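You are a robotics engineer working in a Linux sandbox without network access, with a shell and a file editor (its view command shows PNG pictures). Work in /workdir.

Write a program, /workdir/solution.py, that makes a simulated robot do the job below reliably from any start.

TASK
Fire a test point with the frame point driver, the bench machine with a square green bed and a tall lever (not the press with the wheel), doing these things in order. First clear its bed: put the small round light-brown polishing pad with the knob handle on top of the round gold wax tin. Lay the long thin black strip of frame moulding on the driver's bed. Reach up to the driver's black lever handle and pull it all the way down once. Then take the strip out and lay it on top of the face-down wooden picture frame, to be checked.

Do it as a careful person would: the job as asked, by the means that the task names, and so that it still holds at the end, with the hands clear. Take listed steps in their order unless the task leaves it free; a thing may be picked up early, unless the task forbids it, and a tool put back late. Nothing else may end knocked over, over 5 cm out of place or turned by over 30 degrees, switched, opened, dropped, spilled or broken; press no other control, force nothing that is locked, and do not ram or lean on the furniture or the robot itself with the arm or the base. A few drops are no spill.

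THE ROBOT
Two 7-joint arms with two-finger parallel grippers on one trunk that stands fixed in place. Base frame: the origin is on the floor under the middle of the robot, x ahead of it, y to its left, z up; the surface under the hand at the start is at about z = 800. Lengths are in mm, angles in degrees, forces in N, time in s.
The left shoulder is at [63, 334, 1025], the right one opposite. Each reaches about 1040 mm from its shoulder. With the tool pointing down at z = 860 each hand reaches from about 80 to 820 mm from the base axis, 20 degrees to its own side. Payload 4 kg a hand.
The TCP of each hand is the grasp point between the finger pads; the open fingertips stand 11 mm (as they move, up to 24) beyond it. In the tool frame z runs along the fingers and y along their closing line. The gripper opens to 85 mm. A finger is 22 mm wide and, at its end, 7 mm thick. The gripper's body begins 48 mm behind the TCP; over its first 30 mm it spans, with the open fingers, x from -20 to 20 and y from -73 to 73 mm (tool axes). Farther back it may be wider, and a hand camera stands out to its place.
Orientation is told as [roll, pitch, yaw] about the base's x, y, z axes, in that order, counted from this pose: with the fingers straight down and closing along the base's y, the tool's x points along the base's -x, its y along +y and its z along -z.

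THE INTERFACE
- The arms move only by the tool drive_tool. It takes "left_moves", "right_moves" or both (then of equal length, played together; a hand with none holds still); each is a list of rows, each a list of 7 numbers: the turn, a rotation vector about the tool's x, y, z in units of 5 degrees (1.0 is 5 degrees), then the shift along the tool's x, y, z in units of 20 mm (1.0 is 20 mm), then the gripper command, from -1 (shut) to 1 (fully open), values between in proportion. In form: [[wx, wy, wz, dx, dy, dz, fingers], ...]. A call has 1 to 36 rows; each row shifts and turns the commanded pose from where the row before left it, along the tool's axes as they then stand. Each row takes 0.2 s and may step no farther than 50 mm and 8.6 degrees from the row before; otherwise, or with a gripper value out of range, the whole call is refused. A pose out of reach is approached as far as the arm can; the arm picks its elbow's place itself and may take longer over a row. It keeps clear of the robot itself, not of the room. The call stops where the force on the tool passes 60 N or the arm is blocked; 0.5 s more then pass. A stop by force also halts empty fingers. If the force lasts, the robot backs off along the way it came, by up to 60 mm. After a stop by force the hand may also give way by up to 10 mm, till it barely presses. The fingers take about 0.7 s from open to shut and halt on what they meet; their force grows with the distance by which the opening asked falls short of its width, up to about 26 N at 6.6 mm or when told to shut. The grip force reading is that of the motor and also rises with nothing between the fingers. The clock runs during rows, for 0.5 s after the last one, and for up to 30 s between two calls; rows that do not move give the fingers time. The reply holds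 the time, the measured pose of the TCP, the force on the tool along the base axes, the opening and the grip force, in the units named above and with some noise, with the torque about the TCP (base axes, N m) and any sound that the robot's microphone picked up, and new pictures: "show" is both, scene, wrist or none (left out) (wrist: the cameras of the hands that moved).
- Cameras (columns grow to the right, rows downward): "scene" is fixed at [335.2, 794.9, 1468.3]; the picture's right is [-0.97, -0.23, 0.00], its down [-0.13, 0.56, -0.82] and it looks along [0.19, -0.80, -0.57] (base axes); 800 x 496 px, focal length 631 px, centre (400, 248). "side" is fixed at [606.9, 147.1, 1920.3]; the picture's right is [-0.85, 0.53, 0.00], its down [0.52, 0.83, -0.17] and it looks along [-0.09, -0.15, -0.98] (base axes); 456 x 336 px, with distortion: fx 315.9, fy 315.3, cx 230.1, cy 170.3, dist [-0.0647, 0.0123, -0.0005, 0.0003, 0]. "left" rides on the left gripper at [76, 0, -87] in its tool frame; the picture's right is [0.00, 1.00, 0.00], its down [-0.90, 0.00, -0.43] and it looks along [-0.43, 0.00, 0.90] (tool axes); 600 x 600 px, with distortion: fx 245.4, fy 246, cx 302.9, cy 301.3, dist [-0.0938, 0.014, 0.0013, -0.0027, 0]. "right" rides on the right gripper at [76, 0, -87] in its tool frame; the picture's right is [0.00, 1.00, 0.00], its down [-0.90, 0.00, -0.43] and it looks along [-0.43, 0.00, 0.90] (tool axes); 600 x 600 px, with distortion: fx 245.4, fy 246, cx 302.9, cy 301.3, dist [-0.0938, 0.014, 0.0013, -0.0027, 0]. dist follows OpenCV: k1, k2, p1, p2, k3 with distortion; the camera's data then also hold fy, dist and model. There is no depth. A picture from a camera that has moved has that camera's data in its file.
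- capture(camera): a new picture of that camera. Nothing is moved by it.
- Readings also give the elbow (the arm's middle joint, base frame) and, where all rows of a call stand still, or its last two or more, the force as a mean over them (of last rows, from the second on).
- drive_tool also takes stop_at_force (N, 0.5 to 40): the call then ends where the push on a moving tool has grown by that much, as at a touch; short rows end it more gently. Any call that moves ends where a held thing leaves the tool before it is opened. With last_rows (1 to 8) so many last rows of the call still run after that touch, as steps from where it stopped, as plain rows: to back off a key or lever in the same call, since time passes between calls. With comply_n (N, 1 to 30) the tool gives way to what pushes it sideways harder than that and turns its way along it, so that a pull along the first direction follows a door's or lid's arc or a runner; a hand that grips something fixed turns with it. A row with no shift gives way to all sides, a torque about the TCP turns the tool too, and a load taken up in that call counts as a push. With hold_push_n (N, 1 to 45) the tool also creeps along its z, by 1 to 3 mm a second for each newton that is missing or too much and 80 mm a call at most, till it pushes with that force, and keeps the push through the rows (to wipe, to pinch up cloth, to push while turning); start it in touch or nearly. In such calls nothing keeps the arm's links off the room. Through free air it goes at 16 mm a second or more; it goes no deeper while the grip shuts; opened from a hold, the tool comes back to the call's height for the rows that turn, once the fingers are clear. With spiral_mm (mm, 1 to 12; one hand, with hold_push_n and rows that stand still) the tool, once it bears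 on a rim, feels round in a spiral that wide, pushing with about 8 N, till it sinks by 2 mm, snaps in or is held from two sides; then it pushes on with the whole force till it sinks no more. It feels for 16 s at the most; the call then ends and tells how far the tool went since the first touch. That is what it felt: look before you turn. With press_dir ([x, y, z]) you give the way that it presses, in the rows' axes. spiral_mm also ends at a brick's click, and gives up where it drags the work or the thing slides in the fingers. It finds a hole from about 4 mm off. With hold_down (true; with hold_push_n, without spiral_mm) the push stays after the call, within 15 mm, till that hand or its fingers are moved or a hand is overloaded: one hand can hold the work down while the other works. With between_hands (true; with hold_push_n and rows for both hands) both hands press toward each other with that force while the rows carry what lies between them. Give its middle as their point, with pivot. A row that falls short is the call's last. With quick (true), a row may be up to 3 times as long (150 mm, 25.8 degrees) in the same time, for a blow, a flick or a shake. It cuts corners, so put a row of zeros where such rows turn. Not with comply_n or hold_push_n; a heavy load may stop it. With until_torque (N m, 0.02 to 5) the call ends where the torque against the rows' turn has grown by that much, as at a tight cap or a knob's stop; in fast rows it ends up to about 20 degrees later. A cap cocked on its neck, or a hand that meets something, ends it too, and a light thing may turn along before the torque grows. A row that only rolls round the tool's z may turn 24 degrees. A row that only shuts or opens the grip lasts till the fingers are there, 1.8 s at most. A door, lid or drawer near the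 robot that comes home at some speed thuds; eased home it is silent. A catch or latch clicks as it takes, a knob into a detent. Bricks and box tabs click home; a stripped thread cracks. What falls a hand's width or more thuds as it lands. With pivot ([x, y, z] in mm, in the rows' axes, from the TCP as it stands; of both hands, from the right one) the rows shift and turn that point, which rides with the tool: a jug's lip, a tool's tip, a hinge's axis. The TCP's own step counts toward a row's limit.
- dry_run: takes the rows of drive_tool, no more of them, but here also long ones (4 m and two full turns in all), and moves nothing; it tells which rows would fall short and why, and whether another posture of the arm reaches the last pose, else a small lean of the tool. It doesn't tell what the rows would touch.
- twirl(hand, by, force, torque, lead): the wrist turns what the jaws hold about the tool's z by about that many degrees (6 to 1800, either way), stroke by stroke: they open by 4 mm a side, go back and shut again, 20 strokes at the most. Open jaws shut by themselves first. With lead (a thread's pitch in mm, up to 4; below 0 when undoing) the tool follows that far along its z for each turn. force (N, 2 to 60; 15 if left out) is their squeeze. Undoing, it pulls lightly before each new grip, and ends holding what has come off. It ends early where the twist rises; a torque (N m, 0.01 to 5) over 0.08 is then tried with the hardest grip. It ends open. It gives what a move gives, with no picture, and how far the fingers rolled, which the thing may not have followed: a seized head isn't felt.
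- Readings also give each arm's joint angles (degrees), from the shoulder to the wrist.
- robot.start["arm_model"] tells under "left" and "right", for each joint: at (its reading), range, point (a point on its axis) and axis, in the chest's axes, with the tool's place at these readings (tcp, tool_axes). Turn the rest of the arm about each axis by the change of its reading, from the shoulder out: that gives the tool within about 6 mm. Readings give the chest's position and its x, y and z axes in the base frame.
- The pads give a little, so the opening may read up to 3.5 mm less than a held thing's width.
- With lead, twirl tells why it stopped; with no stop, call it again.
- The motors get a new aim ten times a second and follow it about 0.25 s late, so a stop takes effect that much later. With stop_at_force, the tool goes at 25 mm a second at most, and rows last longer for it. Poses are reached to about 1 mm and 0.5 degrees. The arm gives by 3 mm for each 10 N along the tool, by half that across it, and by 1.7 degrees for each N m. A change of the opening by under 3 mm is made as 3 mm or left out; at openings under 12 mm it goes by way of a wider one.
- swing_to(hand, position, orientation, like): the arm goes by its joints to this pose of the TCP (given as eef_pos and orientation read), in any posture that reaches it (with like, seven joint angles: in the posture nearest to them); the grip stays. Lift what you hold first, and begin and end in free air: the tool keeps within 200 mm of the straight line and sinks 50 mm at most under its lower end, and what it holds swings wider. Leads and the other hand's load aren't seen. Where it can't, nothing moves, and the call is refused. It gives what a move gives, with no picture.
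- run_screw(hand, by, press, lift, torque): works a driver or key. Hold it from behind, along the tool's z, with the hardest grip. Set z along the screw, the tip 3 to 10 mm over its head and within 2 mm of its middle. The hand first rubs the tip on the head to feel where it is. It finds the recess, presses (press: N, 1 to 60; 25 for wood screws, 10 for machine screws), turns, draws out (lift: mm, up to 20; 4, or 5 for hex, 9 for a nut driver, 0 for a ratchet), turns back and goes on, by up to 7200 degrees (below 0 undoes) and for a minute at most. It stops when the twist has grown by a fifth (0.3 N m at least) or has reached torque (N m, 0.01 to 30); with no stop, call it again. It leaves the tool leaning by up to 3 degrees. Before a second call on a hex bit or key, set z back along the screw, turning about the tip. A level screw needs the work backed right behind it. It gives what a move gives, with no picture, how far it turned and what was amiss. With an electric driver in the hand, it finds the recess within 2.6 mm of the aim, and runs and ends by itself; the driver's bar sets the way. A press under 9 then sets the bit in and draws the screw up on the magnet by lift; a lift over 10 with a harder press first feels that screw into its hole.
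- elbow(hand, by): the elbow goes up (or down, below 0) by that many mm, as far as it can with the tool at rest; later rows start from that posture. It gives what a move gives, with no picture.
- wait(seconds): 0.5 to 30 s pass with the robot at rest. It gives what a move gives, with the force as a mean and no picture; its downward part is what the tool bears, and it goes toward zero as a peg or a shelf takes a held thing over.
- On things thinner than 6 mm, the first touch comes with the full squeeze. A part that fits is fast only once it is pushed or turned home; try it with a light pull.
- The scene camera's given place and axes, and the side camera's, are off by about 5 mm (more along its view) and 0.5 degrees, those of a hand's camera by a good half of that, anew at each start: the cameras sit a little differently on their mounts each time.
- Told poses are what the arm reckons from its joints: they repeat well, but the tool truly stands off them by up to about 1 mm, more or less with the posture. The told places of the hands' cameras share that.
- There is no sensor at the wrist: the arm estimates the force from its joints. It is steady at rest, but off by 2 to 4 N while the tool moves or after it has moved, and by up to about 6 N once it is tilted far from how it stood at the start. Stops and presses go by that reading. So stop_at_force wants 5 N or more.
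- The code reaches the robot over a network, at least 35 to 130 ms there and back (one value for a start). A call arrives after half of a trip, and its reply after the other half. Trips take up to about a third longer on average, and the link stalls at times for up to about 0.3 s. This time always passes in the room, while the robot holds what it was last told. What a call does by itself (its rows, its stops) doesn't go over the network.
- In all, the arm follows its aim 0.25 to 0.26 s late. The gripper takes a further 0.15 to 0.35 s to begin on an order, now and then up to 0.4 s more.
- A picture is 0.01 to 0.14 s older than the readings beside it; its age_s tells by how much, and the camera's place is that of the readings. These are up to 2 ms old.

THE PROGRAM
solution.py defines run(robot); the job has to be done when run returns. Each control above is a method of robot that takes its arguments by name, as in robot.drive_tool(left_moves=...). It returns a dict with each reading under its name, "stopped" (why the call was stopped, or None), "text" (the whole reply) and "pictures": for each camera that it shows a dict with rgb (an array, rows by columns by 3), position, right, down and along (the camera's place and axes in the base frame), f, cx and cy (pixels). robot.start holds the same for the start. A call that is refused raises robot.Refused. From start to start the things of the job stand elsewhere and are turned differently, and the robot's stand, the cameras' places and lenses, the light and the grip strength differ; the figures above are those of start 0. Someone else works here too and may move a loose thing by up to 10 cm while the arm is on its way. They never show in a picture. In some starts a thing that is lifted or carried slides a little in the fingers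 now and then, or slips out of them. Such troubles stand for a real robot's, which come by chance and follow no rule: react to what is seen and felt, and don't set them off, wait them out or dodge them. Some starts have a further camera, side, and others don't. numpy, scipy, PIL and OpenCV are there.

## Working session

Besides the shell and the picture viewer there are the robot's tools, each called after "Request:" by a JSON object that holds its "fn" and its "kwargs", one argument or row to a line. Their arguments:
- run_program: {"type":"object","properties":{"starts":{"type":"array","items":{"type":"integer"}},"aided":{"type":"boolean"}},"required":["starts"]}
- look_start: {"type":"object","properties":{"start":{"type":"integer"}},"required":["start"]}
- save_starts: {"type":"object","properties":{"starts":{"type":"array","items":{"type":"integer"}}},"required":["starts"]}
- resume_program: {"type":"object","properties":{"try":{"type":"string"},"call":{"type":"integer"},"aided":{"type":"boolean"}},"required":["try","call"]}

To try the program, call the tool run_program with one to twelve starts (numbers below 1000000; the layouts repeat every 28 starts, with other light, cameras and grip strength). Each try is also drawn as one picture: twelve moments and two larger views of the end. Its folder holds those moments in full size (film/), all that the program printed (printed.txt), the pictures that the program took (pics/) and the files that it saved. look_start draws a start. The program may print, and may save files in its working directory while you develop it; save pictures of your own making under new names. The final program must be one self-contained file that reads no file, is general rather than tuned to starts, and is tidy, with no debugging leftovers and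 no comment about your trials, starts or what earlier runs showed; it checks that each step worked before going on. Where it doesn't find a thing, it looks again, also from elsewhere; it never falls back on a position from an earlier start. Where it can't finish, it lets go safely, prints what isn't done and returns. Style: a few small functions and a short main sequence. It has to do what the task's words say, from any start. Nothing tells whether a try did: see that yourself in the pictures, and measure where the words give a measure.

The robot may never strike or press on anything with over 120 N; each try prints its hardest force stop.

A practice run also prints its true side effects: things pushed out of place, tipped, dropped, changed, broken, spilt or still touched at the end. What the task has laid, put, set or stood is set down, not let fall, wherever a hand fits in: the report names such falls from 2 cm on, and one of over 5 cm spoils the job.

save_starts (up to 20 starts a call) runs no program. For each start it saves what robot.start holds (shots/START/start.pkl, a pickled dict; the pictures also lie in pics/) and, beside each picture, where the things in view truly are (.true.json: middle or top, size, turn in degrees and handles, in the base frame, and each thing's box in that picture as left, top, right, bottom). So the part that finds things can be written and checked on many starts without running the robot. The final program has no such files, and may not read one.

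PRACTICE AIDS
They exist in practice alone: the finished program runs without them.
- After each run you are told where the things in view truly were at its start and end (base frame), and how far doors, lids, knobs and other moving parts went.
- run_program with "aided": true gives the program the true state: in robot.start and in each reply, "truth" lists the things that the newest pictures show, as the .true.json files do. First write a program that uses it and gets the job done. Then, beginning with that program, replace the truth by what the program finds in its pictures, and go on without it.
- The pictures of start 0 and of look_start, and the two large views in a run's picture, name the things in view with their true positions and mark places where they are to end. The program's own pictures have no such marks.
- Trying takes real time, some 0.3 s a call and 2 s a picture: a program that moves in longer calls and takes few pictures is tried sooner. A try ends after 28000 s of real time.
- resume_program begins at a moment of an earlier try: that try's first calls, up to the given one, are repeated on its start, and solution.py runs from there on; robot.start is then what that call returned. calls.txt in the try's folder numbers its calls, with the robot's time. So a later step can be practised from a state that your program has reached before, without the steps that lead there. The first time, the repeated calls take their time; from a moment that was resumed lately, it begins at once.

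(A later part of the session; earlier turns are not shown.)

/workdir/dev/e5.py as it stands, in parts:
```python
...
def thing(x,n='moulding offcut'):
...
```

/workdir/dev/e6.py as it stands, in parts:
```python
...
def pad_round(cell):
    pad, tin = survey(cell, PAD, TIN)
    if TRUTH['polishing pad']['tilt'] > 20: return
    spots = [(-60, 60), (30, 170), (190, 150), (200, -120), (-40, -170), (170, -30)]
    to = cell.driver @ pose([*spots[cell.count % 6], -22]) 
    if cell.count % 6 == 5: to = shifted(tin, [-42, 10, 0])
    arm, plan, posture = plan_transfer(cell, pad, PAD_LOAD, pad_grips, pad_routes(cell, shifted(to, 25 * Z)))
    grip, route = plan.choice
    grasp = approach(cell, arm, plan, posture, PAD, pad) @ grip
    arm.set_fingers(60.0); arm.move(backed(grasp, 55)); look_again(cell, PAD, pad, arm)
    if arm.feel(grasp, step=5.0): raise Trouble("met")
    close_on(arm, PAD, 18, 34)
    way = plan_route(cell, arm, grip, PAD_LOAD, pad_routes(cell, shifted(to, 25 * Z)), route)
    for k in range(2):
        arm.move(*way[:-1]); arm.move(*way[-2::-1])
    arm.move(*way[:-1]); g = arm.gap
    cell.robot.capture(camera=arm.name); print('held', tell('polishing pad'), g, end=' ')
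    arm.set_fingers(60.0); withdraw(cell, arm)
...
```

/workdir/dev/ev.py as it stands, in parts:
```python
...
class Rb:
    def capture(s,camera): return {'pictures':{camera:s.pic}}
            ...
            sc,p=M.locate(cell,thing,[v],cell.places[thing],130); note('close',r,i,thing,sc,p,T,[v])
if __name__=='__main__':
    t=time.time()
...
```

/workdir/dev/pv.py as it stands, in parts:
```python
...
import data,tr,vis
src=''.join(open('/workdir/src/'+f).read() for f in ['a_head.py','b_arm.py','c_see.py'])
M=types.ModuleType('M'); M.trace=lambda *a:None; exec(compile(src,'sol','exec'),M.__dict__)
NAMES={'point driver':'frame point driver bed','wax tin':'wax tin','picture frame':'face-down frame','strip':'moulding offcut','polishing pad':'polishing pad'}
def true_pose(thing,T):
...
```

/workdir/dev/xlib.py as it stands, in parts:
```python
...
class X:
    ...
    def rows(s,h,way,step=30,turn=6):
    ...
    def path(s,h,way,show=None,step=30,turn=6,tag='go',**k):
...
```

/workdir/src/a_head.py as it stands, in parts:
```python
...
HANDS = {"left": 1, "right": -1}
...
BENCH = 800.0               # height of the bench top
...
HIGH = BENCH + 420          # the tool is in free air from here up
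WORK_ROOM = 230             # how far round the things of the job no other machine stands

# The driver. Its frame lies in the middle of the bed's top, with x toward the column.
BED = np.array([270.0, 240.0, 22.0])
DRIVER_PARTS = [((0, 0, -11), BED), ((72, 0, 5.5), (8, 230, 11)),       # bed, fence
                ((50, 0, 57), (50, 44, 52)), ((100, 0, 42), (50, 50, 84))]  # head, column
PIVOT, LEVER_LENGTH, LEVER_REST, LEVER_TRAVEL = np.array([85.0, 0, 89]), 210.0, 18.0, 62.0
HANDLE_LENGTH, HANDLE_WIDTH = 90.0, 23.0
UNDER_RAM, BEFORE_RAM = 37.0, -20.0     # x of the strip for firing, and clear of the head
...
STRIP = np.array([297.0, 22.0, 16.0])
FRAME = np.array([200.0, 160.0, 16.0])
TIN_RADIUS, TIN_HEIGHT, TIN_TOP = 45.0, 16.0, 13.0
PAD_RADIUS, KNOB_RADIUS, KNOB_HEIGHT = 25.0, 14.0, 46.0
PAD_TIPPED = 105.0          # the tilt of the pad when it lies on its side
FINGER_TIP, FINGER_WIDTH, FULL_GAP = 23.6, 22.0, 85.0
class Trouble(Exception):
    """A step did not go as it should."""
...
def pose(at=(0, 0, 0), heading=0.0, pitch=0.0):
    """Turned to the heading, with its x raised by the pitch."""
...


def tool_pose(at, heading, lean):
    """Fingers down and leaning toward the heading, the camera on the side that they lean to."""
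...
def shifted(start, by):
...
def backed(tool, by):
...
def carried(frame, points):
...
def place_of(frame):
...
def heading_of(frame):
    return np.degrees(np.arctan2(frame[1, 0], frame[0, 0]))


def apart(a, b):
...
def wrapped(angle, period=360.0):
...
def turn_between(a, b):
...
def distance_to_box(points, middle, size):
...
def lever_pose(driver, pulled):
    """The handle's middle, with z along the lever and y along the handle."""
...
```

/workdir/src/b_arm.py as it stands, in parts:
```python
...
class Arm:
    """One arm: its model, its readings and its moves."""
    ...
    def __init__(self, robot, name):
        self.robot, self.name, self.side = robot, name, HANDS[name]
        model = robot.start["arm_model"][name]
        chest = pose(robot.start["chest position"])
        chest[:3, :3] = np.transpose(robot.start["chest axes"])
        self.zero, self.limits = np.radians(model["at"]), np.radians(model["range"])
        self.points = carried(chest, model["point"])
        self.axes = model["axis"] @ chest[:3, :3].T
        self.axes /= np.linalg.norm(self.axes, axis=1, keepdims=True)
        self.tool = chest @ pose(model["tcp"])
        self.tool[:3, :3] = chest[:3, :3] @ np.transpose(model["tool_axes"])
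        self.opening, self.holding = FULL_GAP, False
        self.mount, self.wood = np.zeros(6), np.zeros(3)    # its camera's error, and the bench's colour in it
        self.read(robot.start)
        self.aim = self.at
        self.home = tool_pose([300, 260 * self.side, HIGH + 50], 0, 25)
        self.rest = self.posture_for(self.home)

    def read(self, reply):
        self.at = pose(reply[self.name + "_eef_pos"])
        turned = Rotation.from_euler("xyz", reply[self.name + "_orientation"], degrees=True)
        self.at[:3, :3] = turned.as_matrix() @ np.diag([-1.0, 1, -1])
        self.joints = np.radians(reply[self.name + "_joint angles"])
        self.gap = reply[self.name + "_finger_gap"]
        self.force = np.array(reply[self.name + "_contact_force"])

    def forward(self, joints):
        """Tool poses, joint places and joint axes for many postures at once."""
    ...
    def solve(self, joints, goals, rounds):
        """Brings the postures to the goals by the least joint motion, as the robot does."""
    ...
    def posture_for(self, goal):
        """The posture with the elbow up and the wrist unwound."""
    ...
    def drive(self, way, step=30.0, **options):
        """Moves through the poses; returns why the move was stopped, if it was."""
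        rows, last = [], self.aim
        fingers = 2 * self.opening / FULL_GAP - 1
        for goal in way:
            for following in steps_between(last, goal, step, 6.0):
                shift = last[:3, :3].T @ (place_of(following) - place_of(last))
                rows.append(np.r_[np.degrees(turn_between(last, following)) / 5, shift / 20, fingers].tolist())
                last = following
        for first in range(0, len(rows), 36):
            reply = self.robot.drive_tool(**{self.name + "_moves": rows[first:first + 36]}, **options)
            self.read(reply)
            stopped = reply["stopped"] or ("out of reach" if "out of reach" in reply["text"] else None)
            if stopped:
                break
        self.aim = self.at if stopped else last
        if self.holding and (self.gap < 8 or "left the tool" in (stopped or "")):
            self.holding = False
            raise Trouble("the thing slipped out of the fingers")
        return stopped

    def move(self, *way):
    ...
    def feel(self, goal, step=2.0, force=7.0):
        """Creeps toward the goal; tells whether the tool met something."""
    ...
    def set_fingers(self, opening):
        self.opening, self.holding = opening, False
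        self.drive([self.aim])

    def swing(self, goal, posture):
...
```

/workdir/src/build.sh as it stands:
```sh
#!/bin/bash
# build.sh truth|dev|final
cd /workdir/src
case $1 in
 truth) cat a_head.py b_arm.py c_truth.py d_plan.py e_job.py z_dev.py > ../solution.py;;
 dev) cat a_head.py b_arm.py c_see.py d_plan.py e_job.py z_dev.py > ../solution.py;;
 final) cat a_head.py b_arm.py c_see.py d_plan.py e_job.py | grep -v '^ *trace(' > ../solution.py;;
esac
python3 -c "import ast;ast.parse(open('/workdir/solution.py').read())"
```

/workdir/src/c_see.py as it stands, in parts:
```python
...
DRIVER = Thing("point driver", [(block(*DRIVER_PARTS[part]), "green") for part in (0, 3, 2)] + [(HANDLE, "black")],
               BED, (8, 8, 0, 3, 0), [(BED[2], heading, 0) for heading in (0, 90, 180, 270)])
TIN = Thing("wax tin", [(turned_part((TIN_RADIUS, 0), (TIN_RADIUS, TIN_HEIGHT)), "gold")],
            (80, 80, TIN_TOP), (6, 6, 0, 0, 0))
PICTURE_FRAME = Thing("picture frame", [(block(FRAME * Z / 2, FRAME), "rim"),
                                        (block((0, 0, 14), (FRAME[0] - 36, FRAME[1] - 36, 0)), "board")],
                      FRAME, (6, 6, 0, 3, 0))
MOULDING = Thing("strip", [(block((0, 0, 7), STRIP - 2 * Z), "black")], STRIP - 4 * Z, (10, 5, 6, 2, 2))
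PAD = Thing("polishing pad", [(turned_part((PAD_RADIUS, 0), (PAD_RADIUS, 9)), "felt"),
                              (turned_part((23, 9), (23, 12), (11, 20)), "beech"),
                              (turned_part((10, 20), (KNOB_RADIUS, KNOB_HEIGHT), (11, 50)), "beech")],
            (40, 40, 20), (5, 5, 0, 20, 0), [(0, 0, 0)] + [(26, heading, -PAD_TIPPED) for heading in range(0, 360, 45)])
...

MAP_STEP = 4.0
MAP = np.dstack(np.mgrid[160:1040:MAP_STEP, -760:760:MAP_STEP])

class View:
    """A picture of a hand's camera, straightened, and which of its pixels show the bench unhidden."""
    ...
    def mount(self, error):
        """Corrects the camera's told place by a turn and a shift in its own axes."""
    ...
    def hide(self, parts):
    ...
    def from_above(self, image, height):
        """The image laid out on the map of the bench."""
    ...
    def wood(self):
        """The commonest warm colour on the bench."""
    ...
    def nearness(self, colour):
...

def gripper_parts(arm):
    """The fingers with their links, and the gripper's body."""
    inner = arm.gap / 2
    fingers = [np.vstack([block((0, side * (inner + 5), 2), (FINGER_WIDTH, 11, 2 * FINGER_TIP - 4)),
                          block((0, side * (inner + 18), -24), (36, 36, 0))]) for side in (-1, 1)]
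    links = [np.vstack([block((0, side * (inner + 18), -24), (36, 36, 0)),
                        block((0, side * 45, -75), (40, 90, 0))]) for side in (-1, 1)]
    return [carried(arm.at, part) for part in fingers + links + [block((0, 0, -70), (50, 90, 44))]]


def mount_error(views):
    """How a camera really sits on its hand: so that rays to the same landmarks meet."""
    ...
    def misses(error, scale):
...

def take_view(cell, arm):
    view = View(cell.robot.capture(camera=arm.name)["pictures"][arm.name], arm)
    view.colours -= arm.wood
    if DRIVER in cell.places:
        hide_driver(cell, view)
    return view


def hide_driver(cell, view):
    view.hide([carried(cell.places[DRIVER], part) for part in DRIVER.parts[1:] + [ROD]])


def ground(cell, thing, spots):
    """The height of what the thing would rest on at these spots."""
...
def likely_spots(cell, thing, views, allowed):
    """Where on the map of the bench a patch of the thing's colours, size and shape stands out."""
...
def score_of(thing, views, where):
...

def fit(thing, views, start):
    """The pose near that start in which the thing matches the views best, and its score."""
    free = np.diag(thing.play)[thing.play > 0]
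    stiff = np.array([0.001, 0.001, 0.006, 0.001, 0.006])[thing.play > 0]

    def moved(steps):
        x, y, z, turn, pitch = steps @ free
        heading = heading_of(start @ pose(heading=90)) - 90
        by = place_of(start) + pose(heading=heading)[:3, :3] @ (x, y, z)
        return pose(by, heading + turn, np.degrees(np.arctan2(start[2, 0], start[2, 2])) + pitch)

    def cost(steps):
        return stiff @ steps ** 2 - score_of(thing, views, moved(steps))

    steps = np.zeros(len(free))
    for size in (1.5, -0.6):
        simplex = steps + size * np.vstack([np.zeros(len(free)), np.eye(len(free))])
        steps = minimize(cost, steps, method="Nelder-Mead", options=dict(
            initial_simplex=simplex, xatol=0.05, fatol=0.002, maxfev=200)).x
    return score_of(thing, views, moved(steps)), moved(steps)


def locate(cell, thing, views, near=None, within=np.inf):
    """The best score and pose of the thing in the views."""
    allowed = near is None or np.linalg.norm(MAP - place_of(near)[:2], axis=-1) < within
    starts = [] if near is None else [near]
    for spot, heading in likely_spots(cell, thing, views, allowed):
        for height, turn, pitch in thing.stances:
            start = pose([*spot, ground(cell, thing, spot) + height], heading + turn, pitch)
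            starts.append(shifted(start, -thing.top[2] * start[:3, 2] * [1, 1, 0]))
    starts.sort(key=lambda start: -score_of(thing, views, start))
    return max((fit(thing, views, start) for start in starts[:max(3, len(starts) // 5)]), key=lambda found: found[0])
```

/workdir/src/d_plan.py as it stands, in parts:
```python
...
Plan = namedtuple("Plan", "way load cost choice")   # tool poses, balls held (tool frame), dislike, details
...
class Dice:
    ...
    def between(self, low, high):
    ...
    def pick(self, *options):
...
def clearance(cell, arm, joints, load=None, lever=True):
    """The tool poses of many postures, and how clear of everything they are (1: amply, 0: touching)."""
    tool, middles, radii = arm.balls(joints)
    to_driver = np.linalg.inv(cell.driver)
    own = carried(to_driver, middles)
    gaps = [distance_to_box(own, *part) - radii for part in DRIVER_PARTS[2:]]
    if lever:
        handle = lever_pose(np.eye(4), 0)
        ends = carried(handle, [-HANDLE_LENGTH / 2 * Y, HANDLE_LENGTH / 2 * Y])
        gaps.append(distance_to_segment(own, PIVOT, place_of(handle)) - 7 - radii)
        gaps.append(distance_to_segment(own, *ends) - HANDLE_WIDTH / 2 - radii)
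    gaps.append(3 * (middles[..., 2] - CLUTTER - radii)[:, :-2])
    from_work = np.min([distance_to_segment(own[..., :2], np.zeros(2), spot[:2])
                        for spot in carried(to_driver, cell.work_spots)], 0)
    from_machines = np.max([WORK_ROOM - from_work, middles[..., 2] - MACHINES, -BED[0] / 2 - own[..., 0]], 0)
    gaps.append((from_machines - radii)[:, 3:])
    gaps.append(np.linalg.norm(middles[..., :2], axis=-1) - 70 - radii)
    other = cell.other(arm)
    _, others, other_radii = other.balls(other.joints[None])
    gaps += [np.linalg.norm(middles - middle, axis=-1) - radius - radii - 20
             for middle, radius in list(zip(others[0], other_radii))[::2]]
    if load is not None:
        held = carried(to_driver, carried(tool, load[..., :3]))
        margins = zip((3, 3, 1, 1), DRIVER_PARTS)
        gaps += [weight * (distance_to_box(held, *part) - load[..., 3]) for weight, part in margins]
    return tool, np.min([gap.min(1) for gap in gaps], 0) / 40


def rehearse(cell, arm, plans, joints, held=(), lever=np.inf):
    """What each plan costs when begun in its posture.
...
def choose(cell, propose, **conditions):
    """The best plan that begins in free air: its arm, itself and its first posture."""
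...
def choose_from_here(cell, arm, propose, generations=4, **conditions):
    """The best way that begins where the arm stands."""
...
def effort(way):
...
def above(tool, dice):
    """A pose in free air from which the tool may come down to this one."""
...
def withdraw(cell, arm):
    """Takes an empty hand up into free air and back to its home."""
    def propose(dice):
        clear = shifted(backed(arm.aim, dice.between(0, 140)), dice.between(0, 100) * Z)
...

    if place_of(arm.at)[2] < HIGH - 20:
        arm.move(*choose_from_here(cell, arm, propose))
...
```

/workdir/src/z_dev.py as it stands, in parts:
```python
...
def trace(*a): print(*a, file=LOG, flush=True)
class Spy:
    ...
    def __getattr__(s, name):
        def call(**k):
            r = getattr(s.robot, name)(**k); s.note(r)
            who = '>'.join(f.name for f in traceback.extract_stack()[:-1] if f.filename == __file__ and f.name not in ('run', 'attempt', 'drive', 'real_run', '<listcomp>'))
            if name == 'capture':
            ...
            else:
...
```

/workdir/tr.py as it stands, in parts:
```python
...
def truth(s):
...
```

```bash
cd /workdir/src; cp e_job.py ../dev/e_job_old.py; cat >> c_see.py <<'EOF'


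def go_to_lookout(arm, lookout):
    x, y, heading = lookout
    goal = tool_pose([x, y * arm.side, HIGH + 50], heading * arm.side, 25)
    if apart(arm.at, goal) > 5:
        arm.swing(goal, arm.posture_for(goal))


def find(cell, thing, views, least):
    """Notes the thing's place if it shows well enough in the views."""
    score, where = locate(cell, thing, views)
    trace('find', thing.name, round(score, 2), place_of(where).round(1), round(heading_of(where), 1), round(pitch_of(where), 1))
    if score >= least:
        cell.places[thing] = settled(cell, thing, where)
        for view in views if thing is DRIVER else ():
            hide_driver(cell, view)
    return score >= least


def settled(cell, thing, where):
    """A thing that seems to lie almost flat on a known surface does lie flat on it."""
    x, y, z = place_of(where)
    height = ground(cell, thing, np.array([x, y]))
    return pose([x, y, height], heading_of(where)) if abs(z - height) < 6 and abs(pitch_of(where)) < 2 else where


def survey(cell, *things):
    """Finds the things with both hands' cameras, from further lookouts if need be."""
    views, missing = [], list(things)
    for lookout, least in zip(LOOKOUTS, (0.45, 0.38, 0.3)):
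        for arm in cell.arms:
            go_to_lookout(arm, lookout)
        views += [take_view(cell, arm, DRIVER in things) for arm in cell.arms]
        if DRIVER in things and DRIVER not in missing:
            for view in views[-2:]:
                hide_driver(cell, view)
        while missing and find(cell, missing[0], views, least):
            missing.pop(0)
        if not missing:
            break
    for arm in cell.arms:
        go_to_lookout(arm, LOOKOUTS[0])
    if missing:
        raise Trouble(f"the {missing[0].name} is not to be seen")
    return [cell.places[thing] for thing in things]


def look_again(cell, thing, arm):
    """Looks at the thing from close by; tells whether it is still where it was."""
    seen = cell.places[thing]
    score, now = locate(cell, thing, [take_view(cell, arm)], 150)
    trace('again', thing.name, round(score, 2), place_of(now).round(1), round(heading_of(now), 1), round(pitch_of(now), 1))
    if score < 0.18:
        raise Trouble(f"the {thing.name} is no longer to be seen")
    if thing in (PAD, TIN) and now[2, 2] > 0.9:
        now = pose(place_of(now), heading_of(seen))
    elif abs(wrapped(heading_of(now) - heading_of(seen))) > 90:
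        now = now @ pose(heading=180)
    cell.places[thing] = now
    return apart(now, seen) < 15 and np.degrees(np.linalg.norm(turn_between(now, seen))) < 20


def get_ready(cell):
    """Trues the cameras up on a round of the lookouts, and finds the things and the wall."""
    for arm in cell.arms:
        arm.wood = np.zeros(3)
        views = [take_view(cell, arm, True)]
        arm.move(shifted(arm.aim, max(0, HIGH - place_of(arm.aim)[2]) * Z))
        for lookout in LOOKOUTS[::-1]:
            go_to_lookout(arm, lookout)
            views.append(take_view(cell, arm, True))
        arm.mount, arm.wood = mount_error(views), views[-1].wood()
        trace('mount', arm.name, np.degrees(arm.mount[:3]).round(2), arm.mount[3:].round(1))
    _, tin, frame, strip = survey(cell, DRIVER, TIN, PICTURE_FRAME, MOULDING)
    cell.work_spots = [place_of(tin), place_of(frame), *carried(strip, [-STRIP * X / 2, STRIP * X / 2])]
    view = take_view(cell, cell.arms[0])
    wooden = view.from_above(view.nearness("wood") * view.known, BENCH).mean(1) > 0.1
    cell.wall = MAP[wooden, 0, 0].max(initial=place_of(tin)[0] + TIN_RADIUS)
    trace('wall', cell.wall)
EOF
python3 - <<'EOF'
p='/workdir/src/c_see.py'; s=open(p).read()
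def rep(a,b,new):
    global s
    s=s[:s.index(a)]+new+(s[s.index(b):] if b else '')
rep('def take_view','def hide_driver','''def take_view(cell, arm, whole_driver=False):
    view = View(cell.robot.capture(camera=arm.name)["pictures"][arm.name], arm)
    view.colours -= arm.wood
    if arm.holding:
        view.hide([carried(arm.at @ np.linalg.inv(arm.grip), part) for part in arm.holding.parts])
    if not whole_driver:
        hide_driver(cell, view)
    return view


''')
rep('def fit(','    def cost(steps)','''def fit(thing, views, start):
    """The pose near that start in which the thing matches the views best, and its score.

    One view alone tells nothing new of height and pitch.
    """
    play = thing.play * ([1, 1, 0, 1, 0] if len(views) == 1 else 1)
    free, stiff = np.diag(play)[play > 0], np.array([0.001, 0.001, 0.004, 0.001, 0.004])[play > 0]

    def moved(steps):
        *shift, turn, pitch = steps @ free
        at = place_of(start) + pose(heading=heading_of(start))[:3, :3] @ shift
        return pose(at, heading_of(start) + turn, pitch_of(start) + pitch)

''')
rep('def locate','def go_to_lookout','''def locate(cell, thing, views, within=np.inf):
    """The best score and pose of the thing in the views, within that distance of its last place."""
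    last = cell.places.get(thing, cell.places.get(DRIVER, np.eye(4)))
    starts = []
    for spot, heading in likely_spots(cell, thing, views, np.linalg.norm(MAP - place_of(last)[:2], axis=-1) < within):
        for height, turn, pitch in thing.stances:
            start = pose([*spot, ground(cell, thing, spot) + height], heading + turn, pitch)
            starts.append(shifted(start, -thing.top[2] * start[:3, 2] * [1, 1, 0]))
    starts.sort(key=lambda start: -score_of(thing, views, start))
    found = [fit(thing, views, start) for start in starts[:max(3, len(starts) // 5)]]
    if thing in cell.places:
        score, where = fit(thing, views, last)
        found.append((score + 0.03, where))
    return max(found, key=lambda each: each[0])


''')
s=s.replace('''MAP_STEP = 4.0
''','''MAP_STEP = 4.0
''').replace("def gripper_parts(arm):","def gripper_parts(arm):")
open(p,'w').write(s)

p='/workdir/src/a_head.py'; s=open(p).read()
s=s.replace('''    return np.degrees(np.arctan2(frame[1, 0], frame[0, 0]))
''','''    return np.degrees(np.arctan2(-frame[0, 1], frame[1, 1]))


def pitch_of(frame):
    return np.degrees(np.arctan2(frame[2, 0], frame[2, 2]))
''')
s=s.replace('''WORK_ROOM = 230 ''','''WORK_ROOM = 230 ''').replace('''
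# The driver. Its''','''LOOKOUTS = [(300, 260, 0), (520, 300, -80), (600, 240, -30)]    # x, y and heading of the left hand; the first is home

# The driver. Its''')
open(p,'w').write(s)

p='/workdir/src/b_arm.py'; s=open(p).read()
s=s.replace("self.opening, self.holding = FULL_GAP, False","self.opening, self.holding, self.grip = FULL_GAP, None, None")
s=s.replace("self.holding = False","self.holding = None").replace("self.opening, self.holding = opening, False","self.opening, self.holding = opening, None")
s=s.replace("""        self.home = tool_pose([300, 260 * self.side, HIGH + 50], 0, 25)
        self.rest = self.posture_for(self.home)
""","""        self.rest = self.posture_for(self.lookout(LOOKOUTS[0]))

    def lookout(self, place):
        x, y, heading = place
        return tool_pose([x, y * self.side, HIGH + 50], heading * self.side, 25)
""")
s=s.replace("""            self.holding = None
            raise Trouble("the thing slipped out of the fingers")""","""            lost, self.holding = self.holding, None
            raise Trouble(f"the {lost.name} slipped out of the fingers")""")
open(p,'w').write(s)

p='/workdir/src/c_see.py'; s=open(p).read()
s=s.replace("""    x, y, heading = lookout
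    goal = tool_pose([x, y * arm.side, HIGH + 50], heading * arm.side, 25)
""","""    goal = arm.lookout(lookout)
""")
open(p,'w').write(s)

p='/workdir/src/d_plan.py'; s=open(p).read()
s=s.replace("np.linalg.inv(cell.driver)","np.linalg.inv(cell.places[DRIVER])")
s=s.replace("    gaps.append(np.linalg.norm(middles[..., :2], axis=-1) - 70","    gaps.append(cell.wall - middles[..., 0] - (middles[..., 2] - BENCH) / 5 - radii + 15)\n    gaps.append(np.linalg.norm(middles[..., :2], axis=-1) - 70")
rep("    if place_of(arm.at)[2] < HIGH - 20:",None,'''    if apart(arm.at, arm.lookout(LOOKOUTS[0])) > 5:
        arm.move(*choose_from_here(cell, arm, propose))
        arm.set_fingers(FULL_GAP)
        go_to_lookout(arm, LOOKOUTS[0])
''')
open(p,'w').write(s)
EOF
cat > e_job.py <<'EOF'


# ---------------------------------------------------------------- picking up and setting down
#
# A route is a function from a thing's pose to its next poses: two that free it of its support,
# three through the air, and then its landing. "grips" and "routes" draw one of their kind from dice.

LOADS = {PAD: np.array([[0, 0, PAD_RADIUS, PAD_RADIUS]]),
         MOULDING: np.array([[x, 0, 12, 12] for x in np.linspace(-140, 140, 13)])}


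def level(at, heading, height):
    return pose([at[0], at[1], height], heading)


def in_hand(thing, grip):
    return np.c_[carried(np.linalg.inv(grip), LOADS[thing][:, :3]), LOADS[thing][:, 3]]


def hover(grasp):
    return shifted(backed(grasp, 35), 22 * Z)


def reach_for(cell, thing, grips, routes, opening):
    """Brings a hand over the thing, with a grip in which it can go the whole of some route."""
    def propose(dice):
        grip, dislike = grips(dice)
        grasp, route = seen @ grip, routes(dice)
        dislike += sum(30 * (np.linalg.norm(place_of(grasp) - spot) < 25) for spot in cell.misses)
        way = [above(hover(grasp), dice), hover(grasp), grasp] + [stop @ grip for stop in route(seen)]
        way.append(backed(way[-1], 60))
        return Plan(way, in_hand(thing, grip), dislike + effort(way), (grip, route))

    seen = cell.places[thing]
    arm, plan, posture = choose(cell, propose, held=(5, 6, 7))
    arm.grip, route = plan.choice
    arm.swing(plan.way[0], posture)
    arm.set_fingers(opening)
    arm.move(plan.way[1])
    if not look_again(cell, thing, arm):
        raise Trouble(f"the {thing.name} has moved")
    grasp = cell.places[thing] @ arm.grip
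    arm.move(hover(grasp))
    return arm, grasp, route


def close_on(arm, narrowest, widest):
    arm.set_fingers(0.0)
    return narrowest < arm.gap < widest


def carry(cell, arm, routes, known):
    """Carries what is held over its goal; returns the tool poses that are left of the route."""
    def propose(dice):
        route = routes(dice) if dice.between(0, 1) < 0.9 else known
        way = [arm.aim] + [stop @ arm.grip for stop in route(arm.aim @ np.linalg.inv(arm.grip))]
        return Plan(way, in_hand(arm.holding, arm.grip), effort(way), None)

    way = choose_from_here(cell, arm, propose, held=(3, 4, 5))
    arm.move(*way[:2])
    arm.move(*way[2:5])
    return way[5:]


def lower(arm, goal, beyond=15):
    """Lowers the tool by feel; tells whether what it holds, or its fingertips, came to stand."""
    return arm.feel(shifted(goal, 8 * Z), step=5.0) or arm.feel(shifted(goal, -beyond * Z))


def land(arm, goal):
    if not lower(arm, goal, 25):
        raise Trouble(f"nothing was felt under the {arm.holding.name}")


def set_on(cell, arm, support, routes, known):
    """Sets what is held on a loose thing, following that thing if it has been moved."""
    for _ in range(3):
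        seen = cell.places[support]
        goal, = carry(cell, arm, routes, known)
        if look_again(cell, support, arm):
            return land(arm, goal)
        if apart(cell.places[support], seen) > 130:
            break
    raise Trouble(f"the {support.name} does not stay in its place")


def let_go(cell, arm, wider):
    if arm.holding:
        held = arm.at @ np.linalg.inv(arm.grip)
        cell.places[arm.holding] = settled(cell, arm.holding, pose(place_of(held), heading_of(held)))
    arm.set_fingers(min(FULL_GAP, arm.gap + wider))
    arm.move(backed(arm.aim, 45))
    withdraw(cell, arm)


def make_safe(cell):
    """Sets down whatever is held and clears the hands."""
    for arm in cell.arms:
        if arm.holding:
            arm.feel(shifted(arm.aim, -80 * Z), step=3.0)
        if arm.opening == 0:
            arm.set_fingers(arm.gap + 7)
        if cell.wall:
            withdraw(cell, arm)


# ---------------------------------------------------------------- the pad

PAD_CARRY = BENCH + 36      # the height of its underside on the way: low, in case it slips


def take_pad(cell, grips, routes):
    arm, grasp, route = reach_for(cell, PAD, grips, routes, 60.0)
    if arm.feel(grasp, step=5.0) and apart(arm.at, grasp) > 8:
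        raise Trouble("the fingers met something beside the pad")
    if not close_on(arm, 18, 34):
        raise Trouble("the fingers missed the pad")
    arm.holding = PAD
    return arm, route


def stand_pad_up(cell, pad):
    """Takes the lying pad's knob from above and turns the pad till it tips back onto its felt."""
    def grips(dice):
        knob = carried(pad, [(KNOB_HEIGHT - 3) * Z])[0]
        return np.linalg.inv(pad) @ tool_pose(knob + 13 * Z, heading_of(pad), dice.between(-25, 10)), 0

    def routes(dice):
        heading, tilt = heading_of(pad) + dice.between(-170, 170), dice.between(20, 32)
        spot = place_of(pad)[:2] + [dice.between(-25, 25), dice.between(-25, 25)]
        down = pose([*spot, ground(cell, PAD, spot) + PAD_RADIUS * np.sin(np.radians(tilt))], heading, -tilt)
        return lambda held: [shifted(held, 3 * Z), shifted(held, 35 * Z),
                             pose(place_of(held) + 35 * Z, heading, -PAD_TIPPED),
                             shifted(down, 50 * Z), shifted(down, 30 * Z), down]

    arm, route = take_pad(cell, grips, routes)
    land(arm, *carry(cell, arm, routes, route))
    let_go(cell, arm, 35)


def put_pad_on_tin(cell):
    def grips(dice):
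        lean = dice.between(10, 60)
        heading = dice.between(-110, 110) - heading_of(cell.places[PAD])
        return tool_pose(KNOB_HEIGHT * Z, heading, lean), 0.04 * lean

    def routes(dice):
        """Straight, or round either side of the driver's head."""
        turns = [dice.between(-90, 90) for _ in range(3)]
        aside, skipped = dice.pick(-1, 1) * dice.between(70, 220), dice.pick(0, 1, 2)
        gates = carried(cell.places[DRIVER], [[dice.between(-90, 40), aside, 0], [dice.between(110, 240), aside, 0]])

        def route(pad):
            start, end = place_of(pad), place_of(cell.places[TIN])
            spots = [start] * (1 + skipped) + list(gates[skipped:]) + [end]
            stops = [level(spot, heading_of(pad) + turn, PAD_CARRY) for spot, turn in zip(spots, [0] + turns)]
            return [shifted(pad, 3 * Z), *stops, level(end, heading_of(stops[-1]), BENCH + TIN_TOP)]
        return route

    arm, route = take_pad(cell, grips, routes)
    set_on(cell, arm, TIN, routes, route)
    let_go(cell, arm, 25)


def pad_is_on_tin(tin, pad):
    return pad[2, 2] > 0.9 and np.hypot(*(place_of(pad) - place_of(tin))[:2]) < TIN_RADIUS - PAD_RADIUS


def clear_bed(cell):
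    _, pad = survey(cell, TIN, PAD)
    if pad[2, 2] < 0.5:
        stand_pad_up(cell, pad)
        if survey(cell, TIN, PAD)[1][2, 2] < 0.5:
            raise Trouble("the pad still lies on its side")
    put_pad_on_tin(cell)
    if not pad_is_on_tin(*survey(cell, TIN, PAD)):
        raise Trouble("the pad is not on the tin")


# ---------------------------------------------------------------- the strip

STRIP_CARRY = BENCH + 46
STRIP_OPENING = 31.0        # leaves a finger room between the strip and the fence


def room_for_fingers(cell, grasp):
    """Whether the open fingers come down clear of the fence and of what stands beside the strip."""
    tips = carried(grasp, [[x, side * (STRIP_OPENING / 2 + y), FINGER_TIP - 6]
                           for x in (-11, 11) for y in (0, 4, 8, 12.5) for side in (-1, 1)])
    own = carried(np.linalg.inv(cell.places[DRIVER]), tips) * [1, 1, 0]
    higher = ground(cell, MOULDING, tips[:, :2]).max() - tips[:, 2].min()
    return distance_to_box(own, *DRIVER_PARTS[1]).min() > 0 and higher < 2


def take_strip(cell, routes):
    """Grips it across, as low as the fingers go, and a little short of its middle."""
    def grips(dice):
        lean, short = dice.between(22, 45), dice.between(0, 136)
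        lowest = FINGER_TIP * np.cos(np.radians(lean)) + FINGER_WIDTH / 2 * np.sin(np.radians(lean))
        grip = pose(heading=dice.pick(0, 180)) @ tool_pose(
            [-short - 18 * np.sin(np.radians(lean)), 0, lowest + 1], 0, lean)
        cramped = not room_for_fingers(cell, cell.places[MOULDING] @ grip)
        return grip, 60 * cramped + 0.1 * lean + 0.002 * (short - 35) ** 2

    arm, grasp, route = reach_for(cell, MOULDING, grips, routes, STRIP_OPENING)
    lower(arm, grasp, 10)
    arm.move(shifted(arm.aim, 1.5 * Z))
    if not close_on(arm, 12, 27):
        cell.misses.append(place_of(grasp))
        raise Trouble("the fingers missed the strip")
    arm.holding = MOULDING
    return arm, route


def out_from_head(cell, strip):
    """Where the strip has to be slid to before it can be lifted."""
    driver = cell.places[DRIVER]
    own = carried(np.linalg.inv(driver) @ strip, LOADS[MOULDING][:, :3])
    under = own[(np.abs(own[:, 1]) < 45) & (own[:, 0] < 75), 0]
    return shifted(strip, -np.max(under - BEFORE_RAM, initial=0) * driver[:3, 0])


def strip_routes(cell, landings):
    """Routes by way of a place where the strip can be turned; landings(choice) gives their last poses."""
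    def routes(dice):
        choice, share, turned = dice.between(0, 1), dice.between(0, 1), min(1, dice.between(0, 1.5))
        aside = np.array([dice.between(-120, 120), dice.between(-120, 120), 0]) * np.sin(np.pi * share)

        def route(strip):
            raised, last = shifted(strip, 3 * Z), landings(choice)
            out = out_from_head(cell, raised)
            start, end, heading = place_of(out), place_of(last[0]), heading_of(out)
            turn = wrapped(heading_of(last[0]) - heading)
            return [raised, out, level(start, heading, max(STRIP_CARRY, start[2] + 15)),
                    level(start + share * (end - start) + aside, heading + turned * turn, STRIP_CARRY),
                    level(end, heading + turn, STRIP_CARRY), *last]
        return route
    return routes


def strip_is_under_ram(driver, strip):
    own = np.linalg.inv(driver) @ strip
    x, y, z = place_of(own)
    return abs(x - UNDER_RAM) < 12 and abs(y) < 45 and abs(z) < 8 and abs(wrapped(heading_of(own) - 90, 180)) < 10


def load_strip(cell):
    def landings(choice):
        return [cell.places[DRIVER] @ pose(x * X, 90 if choice < 0.5 else -90) for x in (BEFORE_RAM, UNDER_RAM)]

    survey(cell, PICTURE_FRAME, MOULDING)
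    routes = strip_routes(cell, landings)
    arm, route = take_strip(cell, routes)
    landing, end = carry(cell, arm, routes, route)
    land(arm, landing)
    end = shifted(end, (place_of(arm.at) - place_of(landing)) * Z)
    arm.move(shifted(arm.aim, 4 * Z))
    if arm.feel(shifted(end, 4 * Z), step=5.0):
        arm.move(shifted(arm.aim, -6 * cell.places[DRIVER][:3, 0]))
    arm.feel(shifted(arm.aim, -8 * Z))
    let_go(cell, arm, 7)
    if not strip_is_under_ram(*survey(cell, DRIVER, MOULDING)):
        raise Trouble("the strip is not under the ram")


def strip_is_on_frame(frame, strip):
    x, y, z = place_of(np.linalg.inv(frame) @ strip)
    return abs(x) < 45 and abs(y) < 35 and abs(z - FRAME[2]) < 8 and abs(pitch_of(strip)) < 3.5


def unload_strip(cell):
    def landings(choice):
        """Across the frame's middle, turned so that the ends stay off the driver's bed."""
        laid = [cell.places[PICTURE_FRAME] @ pose(FRAME[2] * Z, heading)
                for heading in 360 * choice + np.arange(0, 180, 10)]
        own = carried(np.linalg.inv(cell.places[DRIVER]) @ laid, LOADS[MOULDING][:, :3])
        return [laid[np.argmax(np.minimum(distance_to_box(own, *DRIVER_PARTS[0]).min(1), 45))]]

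    survey(cell, PICTURE_FRAME, MOULDING)
    routes = strip_routes(cell, landings)
    arm, route = take_strip(cell, routes)
    set_on(cell, arm, PICTURE_FRAME, routes, route)
    let_go(cell, arm, 14)
    if not strip_is_on_frame(*survey(cell, PICTURE_FRAME, MOULDING)):
        raise Trouble("the strip is not on the frame")


# ---------------------------------------------------------------- the lever

def lever_angle(cell, arm):
    """How far the lever is pulled, going by the hand that holds it."""
    x, _, z = place_of(np.linalg.inv(cell.places[DRIVER]) @ arm.at @ np.linalg.inv(arm.grip)) - PIVOT
    return np.degrees(np.arctan2(-x, z)) - LEVER_REST


def lever_arc(cell, grip, start, end):
    count = int(abs(end - start) // 5) + 2
    return [lever_pose(cell.places[DRIVER], angle) @ grip for angle in np.linspace(start, end, count)[1:]]


def take_handle(cell):
    """The fingers close along the handle's path, so that one of them pushes it all the way."""
    def propose(dice):
        lean = dice.between(25, 80)
        grip = pose(heading=dice.pick(-90, 90)) @ tool_pose([-27, 0, 0], 0, lean) @ pose(-5 * Z, dice.pick(0, 180))
        grasp = lever_pose(cell.places[DRIVER], 0) @ grip
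        way = [above(backed(grasp, 90), dice), backed(grasp, 90), grasp]
        return Plan(way + lever_arc(cell, grip, 0, LEVER_TRAVEL + 6), (), 0.03 * abs(lean - 60), grip)

    arm, plan, posture = choose(cell, propose, lever=2)
    arm.grip = plan.choice
    arm.swing(plan.way[0], posture)
    arm.set_fingers(55.0)
    arm.move(plan.way[1])
    if arm.feel(plan.way[2], step=5.0):
        raise Trouble("the fingers met something beside the handle")
    if not close_on(arm, HANDLE_WIDTH - 4, HANDLE_WIDTH + 5):
        raise Trouble("the fingers missed the handle")
    arm.set_fingers(arm.gap + 4)
    return arm


def press_to_stop(cell, arm):
    """Pulls the lever, the last part in short steps; tells whether it came to rest on its stop."""
    arm.drive(lever_arc(cell, arm.grip, 0, LEVER_TRAVEL - 6), 12.0)
    angles = [0.0, lever_angle(cell, arm)]
    for asked in LEVER_TRAVEL + np.arange(-4.5, 18, 1.5):
        arm.drive([lever_pose(cell.places[DRIVER], asked) @ arm.grip], 12.0)
        angles.append(lever_angle(cell, arm))
        trace('lever', asked, angles[-1])
        if min(angles[-3:]) > LEVER_TRAVEL - 4 and np.ptp(angles[-3:]) < 1.1:
            return True
        if np.linalg.norm(arm.force) > 50:
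            break
    return False


def pull_lever(cell):
    if not cell.fired:
        arm = take_handle(cell)
        cell.fired = press_to_stop(cell, arm)
        arm.drive(lever_arc(cell, arm.grip, lever_angle(cell, arm), 0), 15.0)
        let_go(cell, arm, 25)
    if not cell.fired:
        survey(cell, DRIVER)
        raise Trouble("the lever did not come down to its stop")


# ---------------------------------------------------------------- the job

class Cell:
    """The robot and what it knows of the bench."""

    def __init__(self, robot):
        self.robot, self.random = robot, np.random.default_rng(0)
        self.arms = [Arm(robot, name) for name in HANDS]
        self.places, self.work_spots, self.wall = {}, [], None
        self.misses, self.fired = [], False

    def other(self, arm):
        return self.arms[1 - self.arms.index(arm)]


def check_pad(cell):
    if not pad_is_on_tin(*survey(cell, TIN, PAD)):
        clear_bed(cell)


def succeeds(cell, step):
    try:
        step(cell)
        return True
    except (Trouble, cell.robot.Refused) as trouble:
        print(f"{step.__name__.replace('_', ' ')}: {trouble}")
        return False


def attempt(cell, step, tries=12):
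    for _ in range(tries):
        if succeeds(cell, step):
            return True
        if not any(succeeds(cell, make_safe) for _ in range(4)):
            break
    return False


def run(robot):
    cell = Cell(robot)
    steps = [get_ready, clear_bed, load_strip, pull_lever, unload_strip, check_pad]
    for done, step in enumerate(steps):
        if not attempt(cell, step):
            print("Not done:", ", ".join(left.__name__.replace("_", " ") for left in steps[done:]))
            return
    print("Done: the point is fired, the pad is on the tin and the strip lies on the frame.")
EOF
sed -i "s/'real_run', '<listcomp>'/'real_run', '<listcomp>', 'succeeds', 'take_view', 'go_to_lookout', '<genexpr>'/" z_dev.py
cd ../dev; cat > fake.py <<'EOF'
"""Kinematic stand-in for the robot: checks plans offline (perception replaced by truth)."""
import sys,time,os,numpy as np,types,traceback
sys.path.insert(0,'/workdir'); from tr import start,truth
src=''.join(open('/workdir/src/'+f).read() for f in ['a_head.py','b_arm.py','c_see.py','d_plan.py','e_job.py'])
M=types.ModuleType('M'); M.trace=lambda *a:None; exec(compile(src,'sol','exec'),M.__dict__)
class Refused(Exception): pass
class Fake:
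    Refused=Refused
    def __init__(s,n):
        s.start=start(n); T=truth(n); b=T['frame point driver bed']['top']; s.d=M.pose([b[0]+16,b[1],822]); o=lambda x,y,z,h=0:M.pose([b[0]+x,b[1]+y,z],h)
        s.P={M.DRIVER:s.d,M.PAD:o(-59,-30,822),M.TIN:o(311,20,800),M.MOULDING:o(129,431,800),M.PICTURE_FRAME:o(-69,270,800,-88)}; s.P0=dict(s.P); s.wall=b[0]+431
        s.A={h:M.Arm(s,h) for h in M.HANDS}; s.q={h:a.joints for h,a in s.A.items()}; s.gap={h:85 for h in s.A}; s.aim={h:a.at for h,a in s.A.items()}; s.held=None
    def reply(s,stopped=None):
        r={'stopped':stopped,'text':''}
        for h,a in s.A.items():
            T=a.forward(s.q[h][None])[0][0]
            r.update({h+'_eef_pos':T[:3,3],h+'_orientation':M.Rotation.from_matrix(T[:3,:3]@np.diag([-1.,1,-1])).as_euler('xyz',degrees=True),h+'_joint angles':np.degrees(s.q[h]),h+'_finger_gap':s.gap[h],h+'_contact_force':[0,0,0]})
        return r
    def swing_to(s,hand,position,orientation,like):
        s.q[hand]=np.radians(like); s.aim[hand]=s.A[hand].forward(s.q[hand][None])[0][0]; return s.reply()
    def drive_tool(s,stop_at_force=None,**k):
        (n,rows),=k.items(); h=n.split('_')[0]; a=s.A[h]; who=[f.name for f in traceback.extract_stack()]; stop=None
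        if 'lower' in who and np.linalg.norm(rows[0][3:6])<=0.101: stop='touch'; rows=rows[:4]
        for r in rows:
            assert np.linalg.norm(r[:3])*5<=8.6 and np.linalg.norm(r[3:6])*20<=50 and -1<=r[6]<=1
            D=np.eye(4); D[:3,:3]=M.Rotation.from_rotvec(np.radians(5*np.array(r[:3]))).as_matrix(); D[:3,3]=20*np.array(r[3:6])
            s.aim[h]=s.aim[h]@D; s.q[h]=a.solve(s.q[h][None],s.aim[h][None],4)[0]
        if M.apart(a.forward(s.q[h][None])[0][0],s.aim[h])>6: stop='short'
        g=(r[6]+1)*42.5; t=M.PAD if 'take_pad' in who else M.MOULDING if 'take_strip' in who else None
        if g==0 and t and 'close_on' in who: s.held=(t,np.linalg.inv(s.aim[h])@s.P[t])
        if g>0 and s.held:
            P=s.aim[h]@s.held[1]; s.P[s.held[0]]=M.settled(s.cell,s.held[0],M.pose(P[:3,3]-(12*M.Z if 'stand_pad_up' in who else 0),M.heading_of(P))); s.held=None
        s.gap[h]=max(g,23)
        return s.reply(stop)
def survey(cell,*things):
    for t in things: cell.places[t]=cell.robot.P[t]
    return [cell.places[t] for t in things]
def get_ready(cell):
    f=cell.robot; f.cell=cell; cell.places.update(f.P); cell.wall=f.wall; P=f.P0
    for a in cell.arms: M.go_to_lookout(a,M.LOOKOUTS[0])
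    cell.work_spots=[P[M.TIN][:3,3],P[M.PICTURE_FRAME][:3,3],*M.carried(P[M.MOULDING],[[-148,0,0],[148,0,0]])]
M.survey,M.get_ready,M.look_again=survey,get_ready,lambda *a:True
M.press_to_stop=lambda cell,arm:not arm.drive(M.lever_arc(cell,arm.grip,0,62),12.)
def show(f):
    def g(cell,*a,**k):
        out=f(cell,*a,**k); arm,plan,post=out; cost=M.rehearse(cell,arm,[plan],post[None],**k)[0]
        print(' |',arm.name[0],'%.0f/%.0f'%(cost-plan.cost,plan.cost),'l%.0f'%np.degrees(np.arccos(-plan.way[2][2,2])),end='')
        return out
    return g
M.choose=show(M.choose)
if __name__=='__main__':
    for n in map(int,sys.argv[1:]):
        print('start',n,truth(n)['frame point driver bed']['top'][:2],end=''); M.run(Fake(n))
EOF
export OMP_NUM_THREADS=1; (python3 fake.py 15 0 > /tmp/a.txt 2>&1 &  python3 fake.py 8 > /tmp/b.txt 2>&1; wait); cat /tmp/a.txt /tmp/b.txt | cut -c1-130 | tail -12; ../src/build.sh dev
```

```text
start 15 [569.0, -320.0] | r 8/6 l42 | r 1/10 l33 | l 1/0 l58 | l 2/13 l27Done: the point is fired, the pad is on the tin and the 
start 0 [519.0, -120.0] | l 0/6 l37 | l 2/10 l34 | l 0/1 l79 | l 1/9 l44Done: the point is fired, the pad is on the tin and the st
start 8 [419.0, -220.0] | r 0/6 l25 | l 2/12 l23 | l 2/1 l80 | l 0/9 l43Done: the point is fired, the pad is on the tin and the st
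```

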